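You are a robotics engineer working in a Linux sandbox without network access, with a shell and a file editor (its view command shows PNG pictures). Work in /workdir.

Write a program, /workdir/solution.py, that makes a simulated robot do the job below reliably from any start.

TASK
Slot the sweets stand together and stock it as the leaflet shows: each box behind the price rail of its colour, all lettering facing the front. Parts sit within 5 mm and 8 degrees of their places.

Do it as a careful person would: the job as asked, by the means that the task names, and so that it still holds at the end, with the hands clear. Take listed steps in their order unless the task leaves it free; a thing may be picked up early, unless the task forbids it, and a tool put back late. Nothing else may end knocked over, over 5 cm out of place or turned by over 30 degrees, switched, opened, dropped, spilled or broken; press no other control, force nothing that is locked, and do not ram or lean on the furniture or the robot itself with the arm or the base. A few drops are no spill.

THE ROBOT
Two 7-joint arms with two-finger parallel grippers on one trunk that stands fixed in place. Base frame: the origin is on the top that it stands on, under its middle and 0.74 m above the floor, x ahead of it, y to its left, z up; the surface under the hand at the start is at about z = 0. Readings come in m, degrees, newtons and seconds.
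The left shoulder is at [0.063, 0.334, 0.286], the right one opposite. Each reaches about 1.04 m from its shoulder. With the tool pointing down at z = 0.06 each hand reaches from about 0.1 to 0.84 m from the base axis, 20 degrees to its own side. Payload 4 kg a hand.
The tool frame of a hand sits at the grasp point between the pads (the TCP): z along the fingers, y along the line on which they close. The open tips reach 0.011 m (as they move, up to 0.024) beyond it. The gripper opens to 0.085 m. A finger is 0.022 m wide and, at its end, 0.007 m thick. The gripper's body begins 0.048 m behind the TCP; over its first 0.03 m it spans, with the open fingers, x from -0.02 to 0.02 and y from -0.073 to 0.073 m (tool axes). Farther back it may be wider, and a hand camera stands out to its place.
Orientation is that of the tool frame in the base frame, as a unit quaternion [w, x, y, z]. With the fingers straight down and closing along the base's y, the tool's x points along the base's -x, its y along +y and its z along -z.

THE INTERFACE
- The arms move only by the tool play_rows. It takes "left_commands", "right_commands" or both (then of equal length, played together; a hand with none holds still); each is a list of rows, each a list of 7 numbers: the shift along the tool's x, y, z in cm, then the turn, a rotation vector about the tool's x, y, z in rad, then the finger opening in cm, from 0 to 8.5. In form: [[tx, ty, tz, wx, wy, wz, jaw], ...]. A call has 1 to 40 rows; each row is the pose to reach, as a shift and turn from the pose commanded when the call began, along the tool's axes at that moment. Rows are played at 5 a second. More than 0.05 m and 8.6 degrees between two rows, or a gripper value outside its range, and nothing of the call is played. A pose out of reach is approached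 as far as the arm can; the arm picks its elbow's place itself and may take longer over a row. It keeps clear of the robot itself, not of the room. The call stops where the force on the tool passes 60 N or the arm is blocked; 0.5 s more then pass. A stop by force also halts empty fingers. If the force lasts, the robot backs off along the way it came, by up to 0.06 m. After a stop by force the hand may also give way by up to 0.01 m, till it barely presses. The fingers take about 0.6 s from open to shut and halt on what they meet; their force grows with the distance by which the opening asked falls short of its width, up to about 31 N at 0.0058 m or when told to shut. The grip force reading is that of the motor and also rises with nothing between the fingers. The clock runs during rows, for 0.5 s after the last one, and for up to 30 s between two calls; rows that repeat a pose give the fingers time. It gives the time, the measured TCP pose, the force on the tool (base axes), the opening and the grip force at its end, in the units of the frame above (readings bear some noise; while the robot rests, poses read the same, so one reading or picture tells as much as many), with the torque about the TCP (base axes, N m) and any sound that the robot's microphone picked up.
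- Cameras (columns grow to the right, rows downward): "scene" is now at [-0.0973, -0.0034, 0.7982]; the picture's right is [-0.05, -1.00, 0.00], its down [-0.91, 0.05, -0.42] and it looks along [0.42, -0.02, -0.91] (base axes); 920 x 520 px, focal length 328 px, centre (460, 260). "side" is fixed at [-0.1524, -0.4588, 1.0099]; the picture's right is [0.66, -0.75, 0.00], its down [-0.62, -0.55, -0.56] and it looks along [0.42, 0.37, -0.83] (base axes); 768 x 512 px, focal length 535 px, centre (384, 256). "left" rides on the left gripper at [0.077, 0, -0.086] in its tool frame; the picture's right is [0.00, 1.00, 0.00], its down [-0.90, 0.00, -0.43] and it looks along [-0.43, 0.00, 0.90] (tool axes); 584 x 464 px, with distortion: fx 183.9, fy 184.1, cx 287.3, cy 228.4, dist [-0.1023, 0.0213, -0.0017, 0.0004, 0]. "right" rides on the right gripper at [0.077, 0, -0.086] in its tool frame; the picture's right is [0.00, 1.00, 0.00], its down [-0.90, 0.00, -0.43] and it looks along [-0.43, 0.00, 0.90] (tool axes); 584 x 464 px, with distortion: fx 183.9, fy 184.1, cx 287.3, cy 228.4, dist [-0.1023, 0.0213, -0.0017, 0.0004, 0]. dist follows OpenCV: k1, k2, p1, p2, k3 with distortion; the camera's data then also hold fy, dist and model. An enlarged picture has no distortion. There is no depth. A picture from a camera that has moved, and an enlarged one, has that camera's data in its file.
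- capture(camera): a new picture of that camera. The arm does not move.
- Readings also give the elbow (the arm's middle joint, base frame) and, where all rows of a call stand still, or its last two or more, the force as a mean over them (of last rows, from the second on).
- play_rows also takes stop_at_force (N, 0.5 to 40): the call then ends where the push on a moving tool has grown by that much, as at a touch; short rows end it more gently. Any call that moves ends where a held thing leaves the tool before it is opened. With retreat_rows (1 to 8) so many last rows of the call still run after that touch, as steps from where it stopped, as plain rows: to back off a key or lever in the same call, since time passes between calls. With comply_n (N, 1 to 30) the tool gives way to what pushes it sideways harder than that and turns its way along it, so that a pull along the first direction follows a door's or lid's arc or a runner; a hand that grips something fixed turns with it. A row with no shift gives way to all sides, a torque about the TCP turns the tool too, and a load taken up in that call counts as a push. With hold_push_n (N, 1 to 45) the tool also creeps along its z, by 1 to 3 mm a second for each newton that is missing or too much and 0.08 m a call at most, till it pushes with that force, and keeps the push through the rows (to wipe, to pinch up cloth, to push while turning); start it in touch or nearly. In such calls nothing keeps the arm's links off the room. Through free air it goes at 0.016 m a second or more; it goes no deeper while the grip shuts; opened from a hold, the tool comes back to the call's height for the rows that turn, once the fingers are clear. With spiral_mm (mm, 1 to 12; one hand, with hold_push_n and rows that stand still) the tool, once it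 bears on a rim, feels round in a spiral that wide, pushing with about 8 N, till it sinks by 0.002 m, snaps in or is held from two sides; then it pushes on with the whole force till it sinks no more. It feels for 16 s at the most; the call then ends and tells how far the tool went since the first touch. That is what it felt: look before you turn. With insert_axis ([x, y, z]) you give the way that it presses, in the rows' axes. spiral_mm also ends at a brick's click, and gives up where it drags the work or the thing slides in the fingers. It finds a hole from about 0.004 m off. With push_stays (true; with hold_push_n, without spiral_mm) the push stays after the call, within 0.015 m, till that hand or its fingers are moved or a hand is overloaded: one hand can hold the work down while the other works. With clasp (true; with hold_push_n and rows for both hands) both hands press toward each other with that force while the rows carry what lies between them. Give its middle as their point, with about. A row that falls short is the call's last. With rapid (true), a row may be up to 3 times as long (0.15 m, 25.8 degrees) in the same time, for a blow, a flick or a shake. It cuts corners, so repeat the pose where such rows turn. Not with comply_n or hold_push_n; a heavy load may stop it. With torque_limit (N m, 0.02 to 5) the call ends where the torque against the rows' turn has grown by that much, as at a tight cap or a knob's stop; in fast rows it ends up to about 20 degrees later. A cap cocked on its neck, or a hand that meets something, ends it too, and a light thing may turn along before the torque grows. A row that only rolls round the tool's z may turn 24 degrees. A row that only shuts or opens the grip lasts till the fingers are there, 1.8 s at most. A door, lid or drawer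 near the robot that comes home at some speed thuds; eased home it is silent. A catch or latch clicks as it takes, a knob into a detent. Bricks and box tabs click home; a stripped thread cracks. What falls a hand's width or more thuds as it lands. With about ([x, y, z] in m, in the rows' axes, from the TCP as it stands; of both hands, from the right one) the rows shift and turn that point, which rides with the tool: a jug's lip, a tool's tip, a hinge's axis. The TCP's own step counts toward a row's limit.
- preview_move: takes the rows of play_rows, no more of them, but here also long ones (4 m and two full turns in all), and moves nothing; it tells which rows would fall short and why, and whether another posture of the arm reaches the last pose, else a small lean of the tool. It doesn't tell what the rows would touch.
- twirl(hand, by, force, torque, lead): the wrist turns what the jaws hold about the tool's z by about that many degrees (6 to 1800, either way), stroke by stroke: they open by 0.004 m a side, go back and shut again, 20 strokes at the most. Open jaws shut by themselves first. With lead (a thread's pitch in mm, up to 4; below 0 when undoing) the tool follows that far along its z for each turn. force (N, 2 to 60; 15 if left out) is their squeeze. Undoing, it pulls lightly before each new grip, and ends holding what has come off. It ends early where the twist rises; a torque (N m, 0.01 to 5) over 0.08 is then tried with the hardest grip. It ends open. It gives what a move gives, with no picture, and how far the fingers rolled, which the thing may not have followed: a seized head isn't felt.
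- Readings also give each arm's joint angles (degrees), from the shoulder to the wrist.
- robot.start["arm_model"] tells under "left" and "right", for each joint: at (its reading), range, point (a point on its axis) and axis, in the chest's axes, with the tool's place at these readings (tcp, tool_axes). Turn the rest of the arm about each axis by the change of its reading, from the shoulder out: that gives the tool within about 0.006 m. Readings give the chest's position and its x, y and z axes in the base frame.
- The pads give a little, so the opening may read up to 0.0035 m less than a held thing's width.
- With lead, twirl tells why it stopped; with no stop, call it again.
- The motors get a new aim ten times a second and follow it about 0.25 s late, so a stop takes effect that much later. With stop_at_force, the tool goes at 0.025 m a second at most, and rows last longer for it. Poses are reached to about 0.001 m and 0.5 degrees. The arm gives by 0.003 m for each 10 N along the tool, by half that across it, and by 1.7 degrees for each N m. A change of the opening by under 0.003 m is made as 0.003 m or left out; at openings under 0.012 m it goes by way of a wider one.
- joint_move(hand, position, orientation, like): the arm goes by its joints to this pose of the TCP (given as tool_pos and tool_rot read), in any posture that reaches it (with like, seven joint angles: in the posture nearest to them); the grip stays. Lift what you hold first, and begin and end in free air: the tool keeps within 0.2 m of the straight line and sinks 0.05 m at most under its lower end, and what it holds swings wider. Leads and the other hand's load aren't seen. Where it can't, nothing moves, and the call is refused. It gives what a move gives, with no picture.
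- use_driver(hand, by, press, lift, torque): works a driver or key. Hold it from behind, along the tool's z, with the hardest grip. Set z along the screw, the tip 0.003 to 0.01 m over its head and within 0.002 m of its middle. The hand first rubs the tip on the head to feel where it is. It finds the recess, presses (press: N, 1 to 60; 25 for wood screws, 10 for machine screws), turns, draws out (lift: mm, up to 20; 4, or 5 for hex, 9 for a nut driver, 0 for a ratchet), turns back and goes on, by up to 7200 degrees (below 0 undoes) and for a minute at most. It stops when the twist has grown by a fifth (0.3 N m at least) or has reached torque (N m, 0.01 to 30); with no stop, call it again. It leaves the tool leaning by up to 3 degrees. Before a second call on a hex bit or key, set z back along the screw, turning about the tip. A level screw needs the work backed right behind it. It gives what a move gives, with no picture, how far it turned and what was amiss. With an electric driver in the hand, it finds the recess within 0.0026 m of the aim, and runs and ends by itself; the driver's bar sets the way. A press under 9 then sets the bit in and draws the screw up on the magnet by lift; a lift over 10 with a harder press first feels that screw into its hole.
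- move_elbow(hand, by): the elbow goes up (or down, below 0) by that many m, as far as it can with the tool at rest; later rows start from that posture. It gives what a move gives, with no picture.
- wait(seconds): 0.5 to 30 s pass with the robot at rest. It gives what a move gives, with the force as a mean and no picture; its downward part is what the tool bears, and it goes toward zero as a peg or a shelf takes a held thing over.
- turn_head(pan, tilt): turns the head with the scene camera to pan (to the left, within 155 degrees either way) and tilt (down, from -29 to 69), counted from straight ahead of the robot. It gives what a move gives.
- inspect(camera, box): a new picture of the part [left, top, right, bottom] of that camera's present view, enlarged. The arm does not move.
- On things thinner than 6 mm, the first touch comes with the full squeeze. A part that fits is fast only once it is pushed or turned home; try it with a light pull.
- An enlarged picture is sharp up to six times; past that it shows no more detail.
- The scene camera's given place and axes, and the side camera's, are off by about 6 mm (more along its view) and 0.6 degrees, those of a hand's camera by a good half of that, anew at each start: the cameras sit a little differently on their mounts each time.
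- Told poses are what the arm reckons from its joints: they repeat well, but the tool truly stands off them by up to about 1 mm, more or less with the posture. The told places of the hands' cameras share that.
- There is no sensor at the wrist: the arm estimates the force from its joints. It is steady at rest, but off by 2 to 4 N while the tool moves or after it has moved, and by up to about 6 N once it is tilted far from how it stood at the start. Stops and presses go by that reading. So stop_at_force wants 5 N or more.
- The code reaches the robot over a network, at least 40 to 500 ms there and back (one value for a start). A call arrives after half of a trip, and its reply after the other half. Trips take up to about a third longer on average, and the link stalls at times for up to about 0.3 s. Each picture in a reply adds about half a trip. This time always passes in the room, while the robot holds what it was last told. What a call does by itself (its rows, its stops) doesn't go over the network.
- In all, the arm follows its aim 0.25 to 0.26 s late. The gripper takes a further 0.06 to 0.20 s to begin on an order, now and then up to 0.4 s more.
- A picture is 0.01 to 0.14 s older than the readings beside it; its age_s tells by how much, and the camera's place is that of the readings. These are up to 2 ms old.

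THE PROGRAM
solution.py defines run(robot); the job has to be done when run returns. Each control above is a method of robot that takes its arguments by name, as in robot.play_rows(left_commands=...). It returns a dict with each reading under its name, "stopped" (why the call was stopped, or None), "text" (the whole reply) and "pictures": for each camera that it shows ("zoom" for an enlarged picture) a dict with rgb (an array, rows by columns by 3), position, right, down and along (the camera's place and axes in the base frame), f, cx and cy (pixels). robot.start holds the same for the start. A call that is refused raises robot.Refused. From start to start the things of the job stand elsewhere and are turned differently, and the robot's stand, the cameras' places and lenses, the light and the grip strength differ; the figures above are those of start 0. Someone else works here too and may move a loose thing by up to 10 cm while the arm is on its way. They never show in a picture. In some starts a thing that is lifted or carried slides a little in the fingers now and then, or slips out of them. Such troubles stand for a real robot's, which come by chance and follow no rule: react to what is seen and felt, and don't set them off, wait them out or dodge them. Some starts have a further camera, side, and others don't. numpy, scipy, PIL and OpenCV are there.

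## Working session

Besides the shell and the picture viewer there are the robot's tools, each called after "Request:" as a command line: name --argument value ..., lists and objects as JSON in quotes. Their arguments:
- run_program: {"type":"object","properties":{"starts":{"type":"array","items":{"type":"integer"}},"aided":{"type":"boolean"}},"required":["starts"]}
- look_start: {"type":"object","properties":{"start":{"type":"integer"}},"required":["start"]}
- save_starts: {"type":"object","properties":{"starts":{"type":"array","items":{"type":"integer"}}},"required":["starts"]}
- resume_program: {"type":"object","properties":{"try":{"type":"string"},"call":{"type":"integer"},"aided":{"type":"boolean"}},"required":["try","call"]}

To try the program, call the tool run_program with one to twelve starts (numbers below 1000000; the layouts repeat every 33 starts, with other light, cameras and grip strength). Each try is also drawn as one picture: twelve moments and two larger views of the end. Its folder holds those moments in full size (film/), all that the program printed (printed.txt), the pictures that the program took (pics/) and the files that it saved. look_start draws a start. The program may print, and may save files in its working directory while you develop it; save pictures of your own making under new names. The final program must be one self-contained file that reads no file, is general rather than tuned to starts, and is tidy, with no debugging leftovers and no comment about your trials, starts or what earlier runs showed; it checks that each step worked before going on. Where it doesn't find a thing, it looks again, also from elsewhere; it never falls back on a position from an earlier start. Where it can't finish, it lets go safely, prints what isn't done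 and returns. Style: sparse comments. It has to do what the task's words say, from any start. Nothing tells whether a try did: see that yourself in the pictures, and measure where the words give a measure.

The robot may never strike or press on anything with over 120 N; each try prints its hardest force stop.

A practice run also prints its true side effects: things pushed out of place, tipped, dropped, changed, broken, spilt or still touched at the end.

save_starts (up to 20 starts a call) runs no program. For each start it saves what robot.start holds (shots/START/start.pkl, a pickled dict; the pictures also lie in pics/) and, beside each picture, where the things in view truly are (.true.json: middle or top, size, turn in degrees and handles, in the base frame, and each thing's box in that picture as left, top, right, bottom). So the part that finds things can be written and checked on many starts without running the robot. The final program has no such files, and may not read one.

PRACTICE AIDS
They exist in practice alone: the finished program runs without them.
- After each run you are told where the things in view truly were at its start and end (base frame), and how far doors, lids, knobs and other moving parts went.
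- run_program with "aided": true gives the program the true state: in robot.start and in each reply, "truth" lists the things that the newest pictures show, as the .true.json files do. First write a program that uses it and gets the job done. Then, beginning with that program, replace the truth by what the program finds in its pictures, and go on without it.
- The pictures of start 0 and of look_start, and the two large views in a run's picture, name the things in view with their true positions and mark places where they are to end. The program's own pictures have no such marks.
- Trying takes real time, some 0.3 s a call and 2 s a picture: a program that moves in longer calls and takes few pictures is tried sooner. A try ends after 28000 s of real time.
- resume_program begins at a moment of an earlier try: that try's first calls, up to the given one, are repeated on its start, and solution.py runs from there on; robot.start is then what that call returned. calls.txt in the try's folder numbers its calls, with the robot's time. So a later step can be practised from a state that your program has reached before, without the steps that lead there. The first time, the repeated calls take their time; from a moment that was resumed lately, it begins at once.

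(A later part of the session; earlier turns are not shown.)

```bash
cd /workdir && cat src/p3_robot.py src/p4_plan.py
```

```text
# ---------------------------------------------------------------- the robot

class Setback(Exception):
    """A step went wrong, and may be tried anew."""


class Dropped(Setback):
    def __init__(self, arm, part):
        super().__init__(f'the {part} slipped out of the {arm.name} hand')
        self.arm, self.part = arm, part


class Arm:
    def __init__(self, start, name):
        self.name, self.kin = name, Kinematics(start, name)
        self.read(start)
        self.aim, self.jaw = self.T, min(85., self.width)
        self.held = self.grip = self.grasp = self.held_width = None

    def read(self, reply):
        w, x, y, z = reply[f'{self.name}_tool_rot']
        self.T = pose(1000 * np.array(reply[f'{self.name}_tool_pos']), Rotation.from_quat((x, y, z, w)).as_matrix())
        self.q = np.array(reply[f'{self.name}_joint angles'])
        self.width = 1000 * reply[f'{self.name}_grip_width']
        self.force = np.array(reply[f'{self.name}_ft_force'])

    def hand(self):
        return hand_solid(self.width).at(self.T)

    def rest(self, lean=25):
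        """A posture that keeps the arm up and out of the way."""
        return np.array([0, -lean, 0, 45 + lean, 0, 105, 90 * np.sign(self.q[6] or 1)])


class Body:
    def __init__(self, robot):
        self.robot = robot
        start = robot.start
        self.arms = [Arm(start, name) for name in HANDS]
        self.cameras = {name: Camera(start['pictures'][name]) for name in ('scene', *HANDS)}
        self.head = told_pose(start['pictures']['scene'])
        self.mounts = {a.name: inv(a.T) @ told_pose(start['pictures'][a.name]) for a in self.arms}

    def other(self, arm):
        return self.arms[arm is self.arms[0]]

    def call(self, name, **arguments):
        try:
            reply = getattr(self.robot, name)(**arguments)
        except self.robot.Refused as refusal:
            raise Setback(f'{name} was refused: {refusal}')
        if 'left_tool_pos' in reply:
            for arm in self.arms:
                arm.read(reply)
                if arm.held:
                    arm.held.T = arm.T @ arm.grip
        return reply

    def rows(self, arm, poses, jaw):
        steps = [untwist(inv(arm.aim) @ T) for T in poses]
        return {f'{arm.name}_commands': [[*map(float, v[:3] / 10), *map(float, np.radians(v[3:])), float(jaw) / 10]
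                                         for v in steps]}

    def line(self, A, B, step):
        v = untwist(inv(A) @ B)
        tilt = norm(v[3:5])
        n = int(np.ceil(max(1, norm(v[:3]) / step, norm(v[3:]) / (20 if tilt < .01 and norm(v[:3]) < .01 else 8))))
        return list(A @ twist(np.outer(np.arange(1, n + 1) / n, v)))

    def play(self, arm, poses, jaw=None, **options):
        """Moves through the poses; tells whether it got to the last."""
        jaw = arm.jaw if jaw is None else jaw
        for i in range(0, len(poses), 40):
            batch, before = poses[i:i + 40], arm.aim
            reply = self.call('play_rows', **self.rows(arm, batch, jaw), **options)
            arm.aim, arm.jaw = batch[-1], jaw
            short = reply['stopped'] or apart(arm.T, arm.aim)[0] > 8
            if short:
                path = [T for A, B in zip([before] + batch, batch) for T in self.line(A, B, .3)]
                arm.aim = min(path, key=lambda T: sum(apart(T, arm.T)))
            off, turned = apart(arm.T, arm.aim)
            if (off > 1.8 or turned > 1) and norm(arm.force) < 8:
                note('    resync', untwist(inv(arm.aim) @ arm.T))  #D
                arm.aim = arm.T
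            self.check_hold(arm, reply)
            if short:
                return False
        return True

    def check_hold(self, arm, reply):
        if arm.held and arm.width < arm.held_width - 1.8:
            part, arm.held = arm.held, None
            raise Dropped(arm, part)

    def move(self, arm, T, step=40., **options):
        return self.play(arm, self.line(arm.aim, T, step), **options)

    def reaches(self, arm, T):
        reply = self.call('preview_move', **self.rows(arm, self.line(arm.aim, T, 30), arm.jaw))
        return not reply.get(f'{arm.name} hand would fall short')

    def set_jaw(self, arm, jaw):
        self.play(arm, [arm.aim], jaw=jaw)

    def swing(self, arm, q):
        T = arm.kin.forward(q)[0][0]
        x, y, z, w = Rotation.from_matrix(T[:3, :3]).as_quat()
        reply = self.call('joint_move', hand=arm.name, position=[float(v) / 1000 for v in T[:3, 3]],
                          orientation=[float(v) for v in (w, x, y, z)], like=[float(v) for v in q])
        arrived = not reply['stopped'] and apart(arm.T, T)[0] < 8
        arm.aim = T if arrived else arm.T
        self.check_hold(arm, reply)
        if not arrived:
            raise Setback(f'the {arm.name} arm was stopped on its way')

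    def face_table(self):
        self.call('turn_head', pan=0, tilt=66)
        self.head = told_pose(self.call('capture', camera='scene')['pictures']['scene'])

    def blockers(self):
        return (Solid.join(arm.hand() for arm in self.arms),
                np.vstack([MAST[:-4]] + [arm.kin.spheres(arm.q)[0] for arm in self.arms]))

    def camera_pose(self, name):
        return self.head if name == 'scene' else self.arms[HANDS.index(name)].T @ self.mounts[name]

    def look(self, name, P):
        """An enlarged picture of the points P."""
        camera = self.cameras[name]
        box = camera.frame(apply(inv(self.camera_pose(name) @ camera.offset), P))
        picture = self.call('inspect', camera=name, box=box)['pictures']['zoom']
        if name in HANDS:
            arm = self.arms[HANDS.index(name)]
            arm.T = pose(arm.T[:3, 3], (told_pose(picture) @ inv(self.mounts[name]))[:3, :3])
            if arm.held:
                arm.held.T = arm.T @ arm.grip
        return View(picture, camera, *self.blockers())
# ---------------------------------------------------------------- planning

HOVER = 60.
TILTS = ((0, 0.), (15, 2.), (-15, 2.), (30, 5.), (-30, 5.), (45, 10.), (-45, 10.))


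def along_y(offsets, heights):
    return [((0, y, z), abs(y) / 12 + 2 * i) for y in offsets for i, z in enumerate(heights)]


# For each kind: the closing axis, the width there, openings to come with, the one to leave with, fingertip spots.
HOLDS = {
    'side': [(Y, 8, (24,), 22, [((34, 0, 78), 0), ((29, 0, 76), 1), ((40, 0, 80), 1), ((-12, 0, 46), 8)], 0)],
    'shelf': [(X, 56, (70, 64), 66, along_y((0, 18, -18, 36, -36, 54, -54, 70, -70), (2.5, 6.)), 0)],
    'header': [(X, 5, (22,), 18, along_y((0, 30, -30, 60, -60), (38,)), 0)],
    'rail': [(X, 4, (20, 14), 13, along_y((0, 20, -20, 40, -40, 60, -60, 72, -72), (12,)), 0)],
    'box': [(Y, 40, (54, 47), 48, along_y((0,), (34, 42)), 0), (X, 30, (44, 37), 37, along_y((0,), (36, 44)), 6)],
}


class Grasp:
    """A pose of the tool in a part's frame."""

    def __init__(self, G, width, openings, release, cost):
        self.G, self.width, self.openings, self.release, self.cost = G, width, openings, release, cost


def grasps(kind):
    out = []
    for axis, width, openings, release, spots, extra in HOLDS[kind]:
        for (spot, price), (tilt, toll), sign in itertools.product(spots, TILTS, (1, -1)):
            R = np.array([np.cross(sign * axis, -Z), sign * axis, -Z]).T
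            lift = 9 * np.sin(np.radians(abs(tilt))) if kind in ('shelf', 'rail') else 0
            G = shift(*spot) @ shift(z=lift) @ turn(axis, tilt) @ pose(R=R) @ shift(z=-tip_reach(width))
            out.append(Grasp(G, width, openings, release, extra + price + toll))
    return sorted(out, key=lambda g: g.cost)


GRASPS = {kind: grasps(kind) for kind in HOLDS}


class Room:
    """What an arm has to keep clear of."""

    def __init__(self, solid, spheres, clutter, right_limit):
        self.solid, self.spheres, self.clutter, self.right_limit = solid, spheres, clutter, right_limit

    def hand_gap(self, hand, enough=8.):
        gap = min(hand.gap(self.solid, enough), hand.gap_to_spheres(self.spheres) - 8, hand.corners()[:, 2].min() + 3)
        near = self.clutter[norm(self.clutter[:, :2] - hand.c[:, :2].mean(0), axis=1) < 150]
        return min(gap, hand.distance(near).min(initial=np.inf))

    def arm_gap(self, arm, q):
        S = arm.kin.spheres(q)
        moving, outer = S[:, 10:].reshape(-1, 4), S[:, 22:].reshape(-1, 4)
        return min(self.solid.gap_to_spheres(moving), sphere_gap(moving, self.spheres), sphere_gap(outer, S[0, :9]),
                   (moving[:, 1] - moving[:, 3]).min() - self.right_limit, (moving[:, 2] - moving[:, 3]).min())


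def own_gap(arm, q, hand):
    return hand.gap_to_spheres(arm.kin.spheres(q)[0, :9])


def stances(arm, room, T, up, width):
    """Postures that hover over the tool pose T and can come straight down to it, with their costs."""
    if not 245 < norm(apply(T, (0, 0, -309)) - arm.kin.points[1]) < 728:
        return []
    high = arm.kin.postures(pose(HOVER * up) @ T)
    if not len(high) or own_gap(arm, high[0], hand_solid(width).at([T, pose(HOVER * up) @ T])) < 14:
        return []
    low, ok = arm.kin.solve(T, high)
    margin = np.minimum(arm.kin.margin(high), arm.kin.margin(low))
    out = []
    for a, b, spare in zip(high[ok], low[ok], margin[ok]):
        gap = room.arm_gap(arm, [a, b]) if spare > 4 else 0
        if gap > 12:
            out.append((max(0, 22 - spare) / 2 + abs(a[2]) / 25 + max(0, 45 - gap) / 6 + max(0, 18 - abs(b[5])) / 3, a))
    return out


def travel(a, b):
    return abs(a - b).max() / 50


class Plan:
    def __init__(self, cost, part, arm, grasp, opening, pick, goal, lean, place):
        self.part, self.final, self.rest = part, True, None
        self.cost, self.arm, self.grasp, self.opening, self.pick = cost, arm, grasp, opening, pick
        self.goal, self.lean, self.place = goal, lean, place


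def crowding(gap):
    return 1.5 * max(0, 6 - gap)


def pick_gap(room, part, grasp, opening):
    T = part.T @ grasp.G
    up = upward(part)
    way = [pose(h * up) @ T for h in (0, 25, HOVER)]
    hand = hand_solid(opening).at(way)
    if hand.gap(part.solid(), 3.) < 2.9:
        return 0
    return room.hand_gap(Solid.join([hand, hand_solid(grasp.width).at(T)]))


def place_gap(room, T, grasp):
    way = [shift(z=h) @ T for h in (0, 25, HOVER)]
    return room.hand_gap(Solid.join([hand_solid(grasp.release).at(way), hand_solid(grasp.width).at(T)]))


def upward(part):
    R = part.T[:3, :3]
    i = abs(R[2]).argmax()
    return R[:, i] * np.sign(R[2, i])


def best_place(arm, room, goals, grasp, G, q):
    """The cheapest of the goals for a part that is held so, as cost, goal, lean and posture."""
    options = []
    for goal, leans in goals:
        for lean in leans:
            T = goal @ turn(Y, -lean) @ G
            gap = place_gap(room, T, grasp)
            if gap > 2.5:
                blind = 6 * (T[0, 0] > .3)
                options += [(crowding(gap) + blind + cost + min(travel(a, b) + c for c, a in q), goal, lean, b)
                            for cost, b in stances(arm, room, T, Z, grasp.release)]
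                break
    return min(options, key=lambda o: o[0], default=None)


def best_plan(part, goals, rooms, tolls, banned=()):
    """The cheapest way for one of the arms to take the part to one of the goals."""
    best, found = None, 0
    for grasp in GRASPS[part.kind]:
        if best and (grasp.cost + 2 > best.cost or found > 8):
            break
        for arm, room in rooms.items():
            T = part.T @ grasp.G
            if (arm, grasp) in banned or not 245 < norm(apply(T, (0, 0, -309)) - arm.kin.points[1]) < 728:
                continue
            gap, opening = max((min(pick_gap(room, part, grasp, w), 6) - 1.5 * i, w)
                               for i, w in enumerate(grasp.openings))
            if gap < (2. if opening == grasp.openings[0] else .5):
                continue
            picks = [(c + travel(arm.q, q) / 2, q) for c, q in stances(arm, room, T, upward(part), opening)]
            place = best_place(arm, room, goals, grasp, grasp.G, picks) if picks else None
            if place:
                found += 1
                cost = grasp.cost + crowding(gap) + place[0] + tolls[arm]
                if not best or cost < best.cost:
                    pick = min(picks, key=lambda p: p[0] + travel(p[1], place[3]))[1]
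                    best = Plan(cost, part, arm, grasp, opening, pick, *place[1:])
    return best


def sweep_gap(arm, room, q):
    T = arm.kin.forward(q)[0]
    load = [hand_solid(max(arm.width, arm.jaw))] + ([arm.held.shape.solid.at(arm.grip)] if arm.held else [])
    hand = Solid.join(load).at(T)
    return min(hand.gap(room.solid, 30.), hand.gap_to_spheres(room.spheres) - 5, hand.corners()[:, 2].min() - 12,
               own_gap(arm, q[0], hand), hand.corners()[:, 1].min() - room.right_limit, room.arm_gap(arm, q))


def free_swing(arm, room, a, b):
    q = np.linspace(a, b, int(abs(a - b).max() / 3) + 2)
    return sweep_gap(arm, room, q) >= min(22, sweep_gap(arm, room, q[[0, -1]]) - 2)


def legs(arm, a, b):
    """The swing from a to b, cut so that the tool keeps near a straight line on each leg."""
    P = arm.kin.forward(np.linspace(a, b, 13))[0][:, :3, 3]
    stray = norm(P - np.linspace(P[0], P[-1], 13), axis=1).max()
    if stray < 140 and P[:, 2].min() > min(P[0, 2], P[-1, 2]) - 30:
        return [b]
    return legs(arm, a, (a + b) / 2) + legs(arm, (a + b) / 2, b)


def glide(arm, room, postures):
    """Rows that follow the swing through the postures, if the arm would keep a fit posture on them."""
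    stops = [arm.q, *postures]
    q = np.vstack([np.linspace(a, b, int(abs(a - b).max() * 2) + 2) for a, b in zip(stops, stops[1:])])
    T = arm.kin.forward(q)[0]
    turns = Rotation.from_matrix(T[:-1, :3, :3].transpose(0, 2, 1) @ T[1:, :3, :3]).magnitude()
    done = np.cumsum(np.r_[0, np.maximum(norm(np.diff(T[:, :3, 3], axis=0), axis=1) / 40, np.degrees(turns) / 7.2)])
    n = int(np.ceil(done[-1]))
    picks = np.searchsorted(done, done[-1] * (np.arange(n) + .5) / n).tolist() + [len(q) - 1]
    way = [arm.q]
    for i in picks:
        nearest, ok = arm.kin.solve(T[i], way[-1])
        if not ok[0]:
            return None
        way.append(nearest[0])
    way = np.array(way)
    if abs(way[-1] - q[-1]).max() < 22 and arm.kin.margin(way).min() > 12 and abs(np.diff(way, axis=0)).max() < 16 \
            and room.arm_gap(arm, way) > 35:
        return list(T[picks])
    return None


def route(arm, room, goal):
    """How far to rise first, the postures to swing through, and how far to sink at the end."""
    def raised(q):
        out, T = [(0, q)], arm.kin.forward(q)[0][0]
        for h in (50, 100, 160, 230, 300):
            higher, ok = arm.kin.solve(shift(z=h) @ T, out[-1][1])
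            pair = np.linspace(out[-1][1], higher[0], 4)
            if not ok[0] or arm.kin.margin(higher)[0] < 5 or \
                    sweep_gap(arm, room, pair) < min(8, sweep_gap(arm, room, pair[:1]) - 1):
                break
            out.append((h, higher[0]))
        return out

    if free_swing(arm, room, arm.q, goal):
        return 0, legs(arm, arm.q, goal), 0
    pairs = sorted(itertools.product(raised(arm.q), raised(goal)), key=lambda p: p[0][0] + p[1][0])
    for (rise, a), (sink, b) in pairs:
        if free_swing(arm, room, a, b):
            return rise, legs(arm, a, b), sink
    for attempt in range(120):
        (rise, a), (sink, b) = pairs[-1 - RANDOM.integers(min(len(pairs), 8))]
        mix = RANDOM.uniform(size=7)
        via = a * mix + b * (1 - mix) + RANDOM.uniform(size=7) * (0, -30, 0, -25, 0, 25, 0)
        if arm.kin.margin(via)[0] > 5 and sweep_gap(arm, room, via[None]) > 25 \
                and free_swing(arm, room, a, via) and free_swing(arm, room, via, b):
            return rise, legs(arm, a, via) + legs(arm, via, b), sink
    raise Setback(f'no free way for the {arm.name} arm')
```

```bash
cd /workdir && cat src/p5_job.py
```

```text
# ---------------------------------------------------------------- the job

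RACK_TOP, RACK_PITCH = 16., 44.
RACK_LEVEL = Solid.of((-2000, 2000, -2000, 2000, 0, RACK_TOP))
KIT = [('header', 'yellow', 1), *[('rail', c, 1) for c in ROW_COLOURS], ('side', 'tan', 2), ('shelf', 'white', 3),
       *[('box', c, 3) for c in ROW_COLOURS]]
# Likely errors along and about a part's axes: where it lies, in the fingers, and on its seat.
LYING = {'side': (6, 5, 1, 1.5, .4, 2), 'shelf': (5, 6, 5, 3, 8, 2.5), 'header': (5, 8, 1, .4, 2, 2),
         'rail': (6, 10, 1, .4, 3, 2.5), 'box': (8, 8, .8, .3, .3, 8)}
PLAY = {'side': (.5, .4, 0, 1, 0, .15), 'shelf': (.5, .8, 0, 0, 0, .25), 'header': (.6, .8, 0, 0, 1.5, .3),
        'rail': (.4, .5, 0, 0, 3, .25), 'box': (.8, .8, 0, 0, 0, 1.5)}
FIRM = ('base', 'side', 'shelf')


def hand_eye(told, seen, rough):
    """The camera's offset and the base's pose that best explain how the base was seen from the told poses."""
    def errors(v):
        base = rough @ twist(v[6:])
        rows = [untwist(inv(base) @ A @ twist(v[:6]) @ B) / (.4, .4, .5, .1, .1, .08) for A, B in zip(told, seen)]
        return np.r_[np.ravel(rows), v[:6] / (4, 4, 4, .5, .5, .5), base[2, 3] / .5, base[2, :2] / .001]

    v = np.zeros(12)
    for _ in range(4):
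        e = errors(v)
        J = np.array([errors(v + d) - e for d in 1e-3 * np.eye(12)]).T / 1e-3
        v -= np.linalg.lstsq(J, e, rcond=None)[0]
    return twist(v[:6]), rough @ twist(v[6:])


class Seat:
    """A place in the stand: it rests on supports, and the part enters it by depth."""

    def __init__(self, name, kind, colour, supports, spot, depth):
        self.name, self.kind, self.colour = name, kind, colour
        self.supports, self.spot, self.depth = supports, np.array(spot, float), depth
        self.part = None

    def goal(self):
        frames = [s.part.T for s in self.supports]
        if len(frames) == 1:
            return frames[0] @ shift(*self.spot)
        left, right = (apply(T, self.spot + (0, 0, self.depth)) for T in frames)
        y = unit(left - right)
        x = unit(np.cross(y, Z))
        return pose((left + right) / 2, np.array([x, y, np.cross(x, y)]).T) @ shift(z=-self.depth)

    def goals(self):
        leans = (0, 2.5, 4, 5) if self.kind == 'rail' else (0,)
        return [(self.goal() @ turn(Z, a), leans) for a in ((0, 180) if self.kind == 'box' else (0,))]

    def nearest(self, T):
        return min((goal for goal, _ in self.goals()), key=lambda goal: apart(goal, T)[1])

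    def error(self, T):
        return untwist(inv(self.nearest(T)) @ T)

    def spare(self):
        """By how much two supports stand too far apart."""
        if len(self.supports) == 1:
            return 0.
        left, right = (apply(s.part.T, self.spot + (0, 0, self.depth)) for s in self.supports)
        return norm(left - right) - 2 * SIDE_Y


def leaflet(base):
    """The seats in the order of the leaflet's steps."""
    foot = Seat('base', 'base', 'yellow', [], (0, 0, 0), 0)
    foot.part = base
    sides = [Seat(f'{name} side', 'side', 'tan', [foot], (0, y, BASE_TOP - SLOT_DEPTH), SLOT_DEPTH)
             for name, y in zip(HANDS, (SIDE_Y, -SIDE_Y))]
    shelves = [Seat(f'{name} shelf', 'shelf', 'white', sides, (x, 0, z), TAB_HEIGHT)
               for name, x, z in zip(('lowest', 'middle', 'top'), STEP_X, STEP_Z)]
    header = Seat('header', 'header', 'yellow', sides, (POST_X, 0, HEADER_FOOT), 15.)
    rows = list(zip(ROW_COLOURS, shelves))[::-1]
    rails = [Seat(f'{colour} rail', 'rail', colour, [shelf], (GROOVE_X, 0, SHELF_TOP - GROOVE_DEPTH), GROOVE_DEPTH)
             for colour, shelf in rows]
    boxes = [Seat(f'{name} {colour} box', 'box', colour, [shelf], (POCKET_X, y, SHELF_TOP - POCKET_DEPTH), POCKET_DEPTH)
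             for colour, shelf in rows for name, y in (('left', POCKET_PITCH), ('middle', 0), ('right', -POCKET_PITCH))]
    return sides + shelves + [header] + rails + boxes


def patch(centre, x, y, z=(0, 60)):
    return np.array(list(itertools.product((-x, 0, x), (-y, 0, y), z))) + (*centre[:2], 0)


class Bench:
    """What is known of the things on the table, and the means to get about and to look for them."""

    def __init__(self, robot):
        self.body = Body(robot)
        self.base = self.rack = None
        self.parts, self.seats = [], []
        self.clutter = np.zeros((0, 3))
        self.vacated = []

    # ------------------------------------------------------------ what is known

    def stand(self):
        return [self.base] + [p for p in self.parts if p.seat]

    def firm(self):
        return [p for p in self.stand() if p.kind in FIRM]

    def level(self):
        """Sets right what cannot change: the base lies flat and each part rests on its supports."""
        fix = flat(*self.base.T[:2, 3], 0, heading(self.base.T)) @ inv(self.base.T)
        errors = {seat: seat.error(seat.part.T) for seat in self.seats if seat.part}
        for part in self.stand():
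            part.T = fix @ part.T
        for seat, error in errors.items():
            seat.part.T = seat.nearest(seat.part.T) @ twist(error * np.greater(PLAY[seat.kind], 0))

    def outlines(self, views, parts):
        return [Outline(view, part, self.scenery(part)) for view in views for part in parts]

    def loose(self):
        held = [arm.held for arm in self.body.arms]
        return [p for p in self.parts if not p.seat and p not in held]

    def scenery(self, *without):
        solids = [p.solid() for p in [self.base] + self.parts if p not in without]
        if self.rack is not None:
            solids.append(Solid.of((-155, 101, -126, 126, 0, RACK_TOP)).at(self.rack))
        return Solid.join(solids)

    def backdrop(self):
        """Behind the work stand the leaflet, a carton and the wall: room that the arms keep out of."""
        x, y = self.base.T[:2, 3]

        def behind(kind, least, gap):
            return max([x + least] + [p.solid().corners()[:, 0].max() + gap for p in self.loose() if p.kind == kind])
        board = Solid.of((0, 150, 130, 640, 0, 320)).at(shift(behind('shelf', 50, 28), y, 0) @ turn(Y, 18))
        return Solid.join([board, Solid.of((behind('side', 125, 56), x + 370, y - 520, y - 240, 0, 135),
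                                           (x + 350, x + 500, y - 900, y + 900, 0, 1200))])

    def room(self, arm, *without, other=None):
        mate = self.body.other(arm)
        q = mate.q if other is None else other
        T = mate.kin.forward(q)[0]
        solids = [hand_solid(mate.width).at(T)] + ([mate.held.shape.solid.at(T @ mate.grip)] if mate.held else [])
        if self.base:
            solids += [self.scenery(arm.held, mate.held, *without), self.backdrop()]
        limit = min(self.base.T[1, 3] - 625, -440) if self.base else -np.inf
        return Room(Solid.join(solids), np.vstack([MAST, mate.kin.spheres(q)[0]]), self.clutter, limit)

    # ------------------------------------------------------------ getting about

    def go(self, arm, q):
        body, room = self.body, self.room(arm)
        if abs(arm.q - q).max() < 22 and sum(apart(arm.T, arm.kin.forward(q)[0][0])) < 4:
            return
        rise, postures, sink = route(arm, room, q)
        if rise and not body.move(arm, shift(z=rise) @ arm.aim, 30):
            raise Setback('the way up is blocked')
        rows = glide(arm, room, postures)
        note('route', arm.name, rise, len(postures), sink, np.round(q), 'rows %d' % len(rows) if rows else 'joints')  #D
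        if not rows:
            for posture in postures:
                body.swing(arm, posture)
        elif not body.play(arm, rows):
            raise Setback('the way is blocked')
        if sink and not body.move(arm, shift(z=-sink) @ arm.aim, 25):
            raise Setback('the way down is blocked')

    def rest(self, arm, lean=25):
        self.go(arm, arm.rest(lean))

    def viewpoint(self, arm, P, distance, aside=0., roll=None):
        """A posture from which the arm's camera shows the points P."""
        target, room = P.mean(0), self.room(arm)
        out = unit((target - arm.kin.points[1]) * (1, 1, 0))
        hand, options = hand_solid(arm.width), []
        for i, lean in enumerate((.15, .45, .8, -.3, -.7)):
            z = unit(lean * out + aside * np.cross(Z, out) - Z)
            x = unit(np.cross(np.cross(z, out), z))
            for a in range(0, 360, 30):
                T = pose(target - distance * z, np.array([x, np.cross(z, x), z]).T) @ turn(Z, a) @ shift(-60, 0, 86)
                eye = (T @ self.body.mounts[arm.name])[:3, 3]
                for q in arm.kin.postures(T)[:3]:
                    if arm.kin.margin(q)[0] > 10 and sweep_gap(arm, room, q[None]) > 28:
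                        blocked = np.mean(spheres_hide(np.vstack([room.spheres, arm.kin.spheres(q)[0]]), eye, P)
                                          | hand.at(T).hides(eye, P))
                        wish = travel(arm.q, q) + (0 if roll is None else abs(q[6] - roll) / 15)
                        options.append((i + 12 * blocked + abs(q[2]) / 40 + wish, q))
            if options and min(o[0] for o in options) < i + 5:
                break
        if not options:
            raise Setback(f'the {arm.name} hand has no view of that place')
        return min(options, key=lambda o: o[0])[1]

    def peer(self, arm, P, distance, **wishes):
        self.rest(self.body.other(arm))
        self.go(arm, self.viewpoint(arm, P, distance, **wishes))
        return self.body.look(arm.name, P)

    # ------------------------------------------------------------ finding things

    def find_base(self):
        body = self.body
        for name in ('scene', *HANDS):
            view = body.look(name, patch((380, 0), 260, 480))
            found = detect(view, 'base', 'yellow', (50, 800, -600, 600), Solid.of(), None, 2)
            keep('base', view, [r[0] for r in found], found)  #D
            for part, share, amount in sorted(found, key=lambda r: -r[2]):
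                if share > .5 and amount > 70:
                    return part
        raise Setback('the base is not in sight')

    def register(self, view, spread=(3, 3, 3, .3, .3, .3)):
        """Corrects a view's pose by the stand."""
        parts, before = self.firm(), self.base.T
        search(self.outlines([view], parts), Freedom(parts, spread, before), spread)
        back = before @ inv(self.base.T)
        for member in parts + [view]:
            member.T = back @ member.T
        refine(self.outlines([view], parts), [Freedom([view], spread)])
        return agreement(self.outlines([view], parts))

    def calibrate(self, arm):
        """Finds how the hand's camera sits, from three views of the base."""
        x, y = self.base.T[:2, 3]
        P = apply(self.base.T, patch((0, 0), 135, 145, (0, BASE_TOP)))
        told, seen = [], []
        for aside, roll in ((.3, 85), (0, 0), (-.3, -85))[::int(np.sign(arm.q[6] or 1))]:
            view = self.peer(arm, P, 310, aside=aside, roll=roll)
            for base, *_ in detect(view, 'base', 'yellow', (x - 250, x + 250, y - 250, y + 250), Solid.of(), None, 1):
                share, amount = locate(base, view, Solid.of(), (2, 2, 4, .6, .6, .4), (4, 4, 8, 1.5, 1.5, 1))
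                keep('calibration', view, [base], (share, amount))  #D
                if share > .62 and apart(base.T, self.base.T)[1] < 10:
                    told.append(view.told)
                    seen.append(inv(view.T) @ base.T)
        if len(seen) < 3:
            raise Setback(f'the {arm.name} camera does not show the base well')
        self.body.cameras[arm.name].offset, self.base.T = hand_eye(told, seen, self.base.T)
        note('calibration', arm.name, untwist(self.body.cameras[arm.name].offset), untwist(self.base.T), [untwist(inv(self.base.T) @ A @ self.body.cameras[arm.name].offset @ B) for A, B in zip(told, seen)])  #D

    def sightings(self, view, kind, colour, count):
        x, y = self.base.T[:2, 3]
        known = [self.base] + self.parts
        scenery = Solid.join([p.solid() for p in known] + [RACK_LEVEL] * (kind in ('header', 'rail', 'side')))
        if kind == 'side':
            slots = () if self.rack is None else (self.rack @ shift(RACK_PITCH * i, 0, 6) for i in (1, 2))
            return [settle(kind, colour, T @ turn(Z, a), view, scenery) for T in slots for a in (-90, 90)]
        ignored = Solid.join(p.solid() for p in known if p.colour == colour or (p.kind, colour) == ('header', 'red'))
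        return detect(view, kind, colour, (-160, x + 150, y - 640, y + 640), scenery, ignored, count + 1)

    def take_stock(self, views):
        """Adds the parts that the views show and that are not known yet; tells which kinds are still lacking."""
        lacking = []
        had = len(self.parts)  #D
        for kind, colour, count in KIT:
            count -= sum((p.kind, p.colour) == (kind, colour) for p in self.parts)
            found = [(amount * share ** 2 * min(view.scale(part.centre()), 1.2), part)
                     for view in (views if count else ())
                     for part, share, amount in self.sightings(view, kind, colour, count)
                     if share > .5 and amount > .12 * len(part.shape.points)]
            for merit, part in sorted(found, key=lambda r: -r[0]):
                if count and part.solid().gap(Solid.join(p.solid() for p in [self.base] + self.parts)) > -3.:
                    self.parts.append(part)
                    note('found', part, np.round(untwist(part.T), 1), round(merit))  #D
                    count -= 1
                    if kind == 'header' and self.rack is None:
                        self.rack = flat(*part.T[:2, 3], 0, heading(part.T))
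            lacking += [(kind, colour)] * count
        for v in views * (len(self.parts) != had or bool(lacking)): keep('stock', v, self.parts, lacking, self)  #D
        return lacking

    def scene_views(self):
        for arm in self.body.arms:
            self.rest(arm)
        x, y = self.base.T[:2, 3]
        views = [self.body.look('scene', patch((x - 150, y + side * 260), 300, 400)) for side in (1, -1)]
        for view in views:
            result = self.register(view, (14, 14, 8, .6, .6, 1.5))
            note('scene', result, untwist(inv(view.told) @ view.T))  #D
        self.body.cameras['scene'].offset = inv(views[0].told) @ views[0].T
        return views

    def overview(self, dx, dy, size=230):
        x, y = self.base.T[:2, 3] + (dx, dy)
        arms = sorted(self.body.arms, key=lambda arm: norm(arm.kin.points[1][:2] - (x, y)))
        for arm in arms:
            try:
                return [self.peer(arm, patch((x, y), size, size), 1.9 * size)]
            except Setback:
                continue
        return []

    def hunt(self):
        """Looks from place after place for the parts that are lacking."""
        for spot in (None, (-150, 330), (-150, -330), (-230, 0), (-340, 440), (-340, -440), (60, 330), (60, -330), (190, 0)):
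            if not self.review(self.overview(*spot) if spot else self.scene_views()):
                return

    def survey(self):
        body = self.body
        for arm in sorted(body.arms, key=lambda a: -a.T[2, 3]):
            self.rest(arm)
        body.face_table()
        self.base = self.find_base()
        self.seats = leaflet(self.base)
        views = []
        for arm, side in zip(body.arms, (1, -1)):
            self.calibrate(arm)
            x, y = self.base.T[:2, 3]
            views.append(self.peer(arm, patch((x - 150, y + side * 330), 200, 260), 450))
        self.level()
        if self.take_stock(self.scene_views() + views):
            self.hunt()
        self.clutter = np.vstack([self.timber(view) for view in views])

    def track(self, part, view):
        before = part.T
        share, amount = locate(part, view, self.scenery(part), LYING[part.kind])
        note('  track', part, np.round((share, amount), 2), untwist(inv(before) @ part.T))  #D
        if share < .5:
            part.T = before
        return share >= .5

    def in_view(self, part, view):
        """The share of the part's edge points that the view should show."""
        return len(Outline(view, part, self.scenery(part)).points) / len(part.shape.points)

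    def review(self, views, parts=None):
        """Follows loose parts in the views, forgets those that are gone, and looks for what is lacking."""
        for part in self.loose() if parts is None else parts:
            shown = sorted((v for v in views if self.in_view(part, v) > .25), key=lambda v: -v.scale(part.centre()))
            if shown and not any(self.track(part, view) for view in shown):
                self.parts.remove(part)
        return self.take_stock(views)

    def timber(self, view):
        """Points of the wooden frame that the shelves lie on."""
        shelves = Solid.join(p.solid() for p in self.loose() if p.kind == 'shelf')
        if not len(shelves.c):
            return np.zeros((0, 3))
        (x0, y0, _), (x1, y1, _) = shelves.corners().min(0) - 40, shelves.corners().max(0) + 40
        wood = view.from_above(view.tone('tan') * view.open_mask(self.scenery()), 11, (x0, x1, y0, y1), 3.) > .22
        i, j = np.nonzero(cv2.morphologyEx(np.uint8(wood), cv2.MORPH_OPEN, np.ones((2, 2), np.uint8), anchor=(0, 0)))
        P = np.c_[x0 + 3. * i, y0 + 3. * j, np.full(len(i), 9.)]
        return P[shelves.distance(P).min(0) < 40]
```

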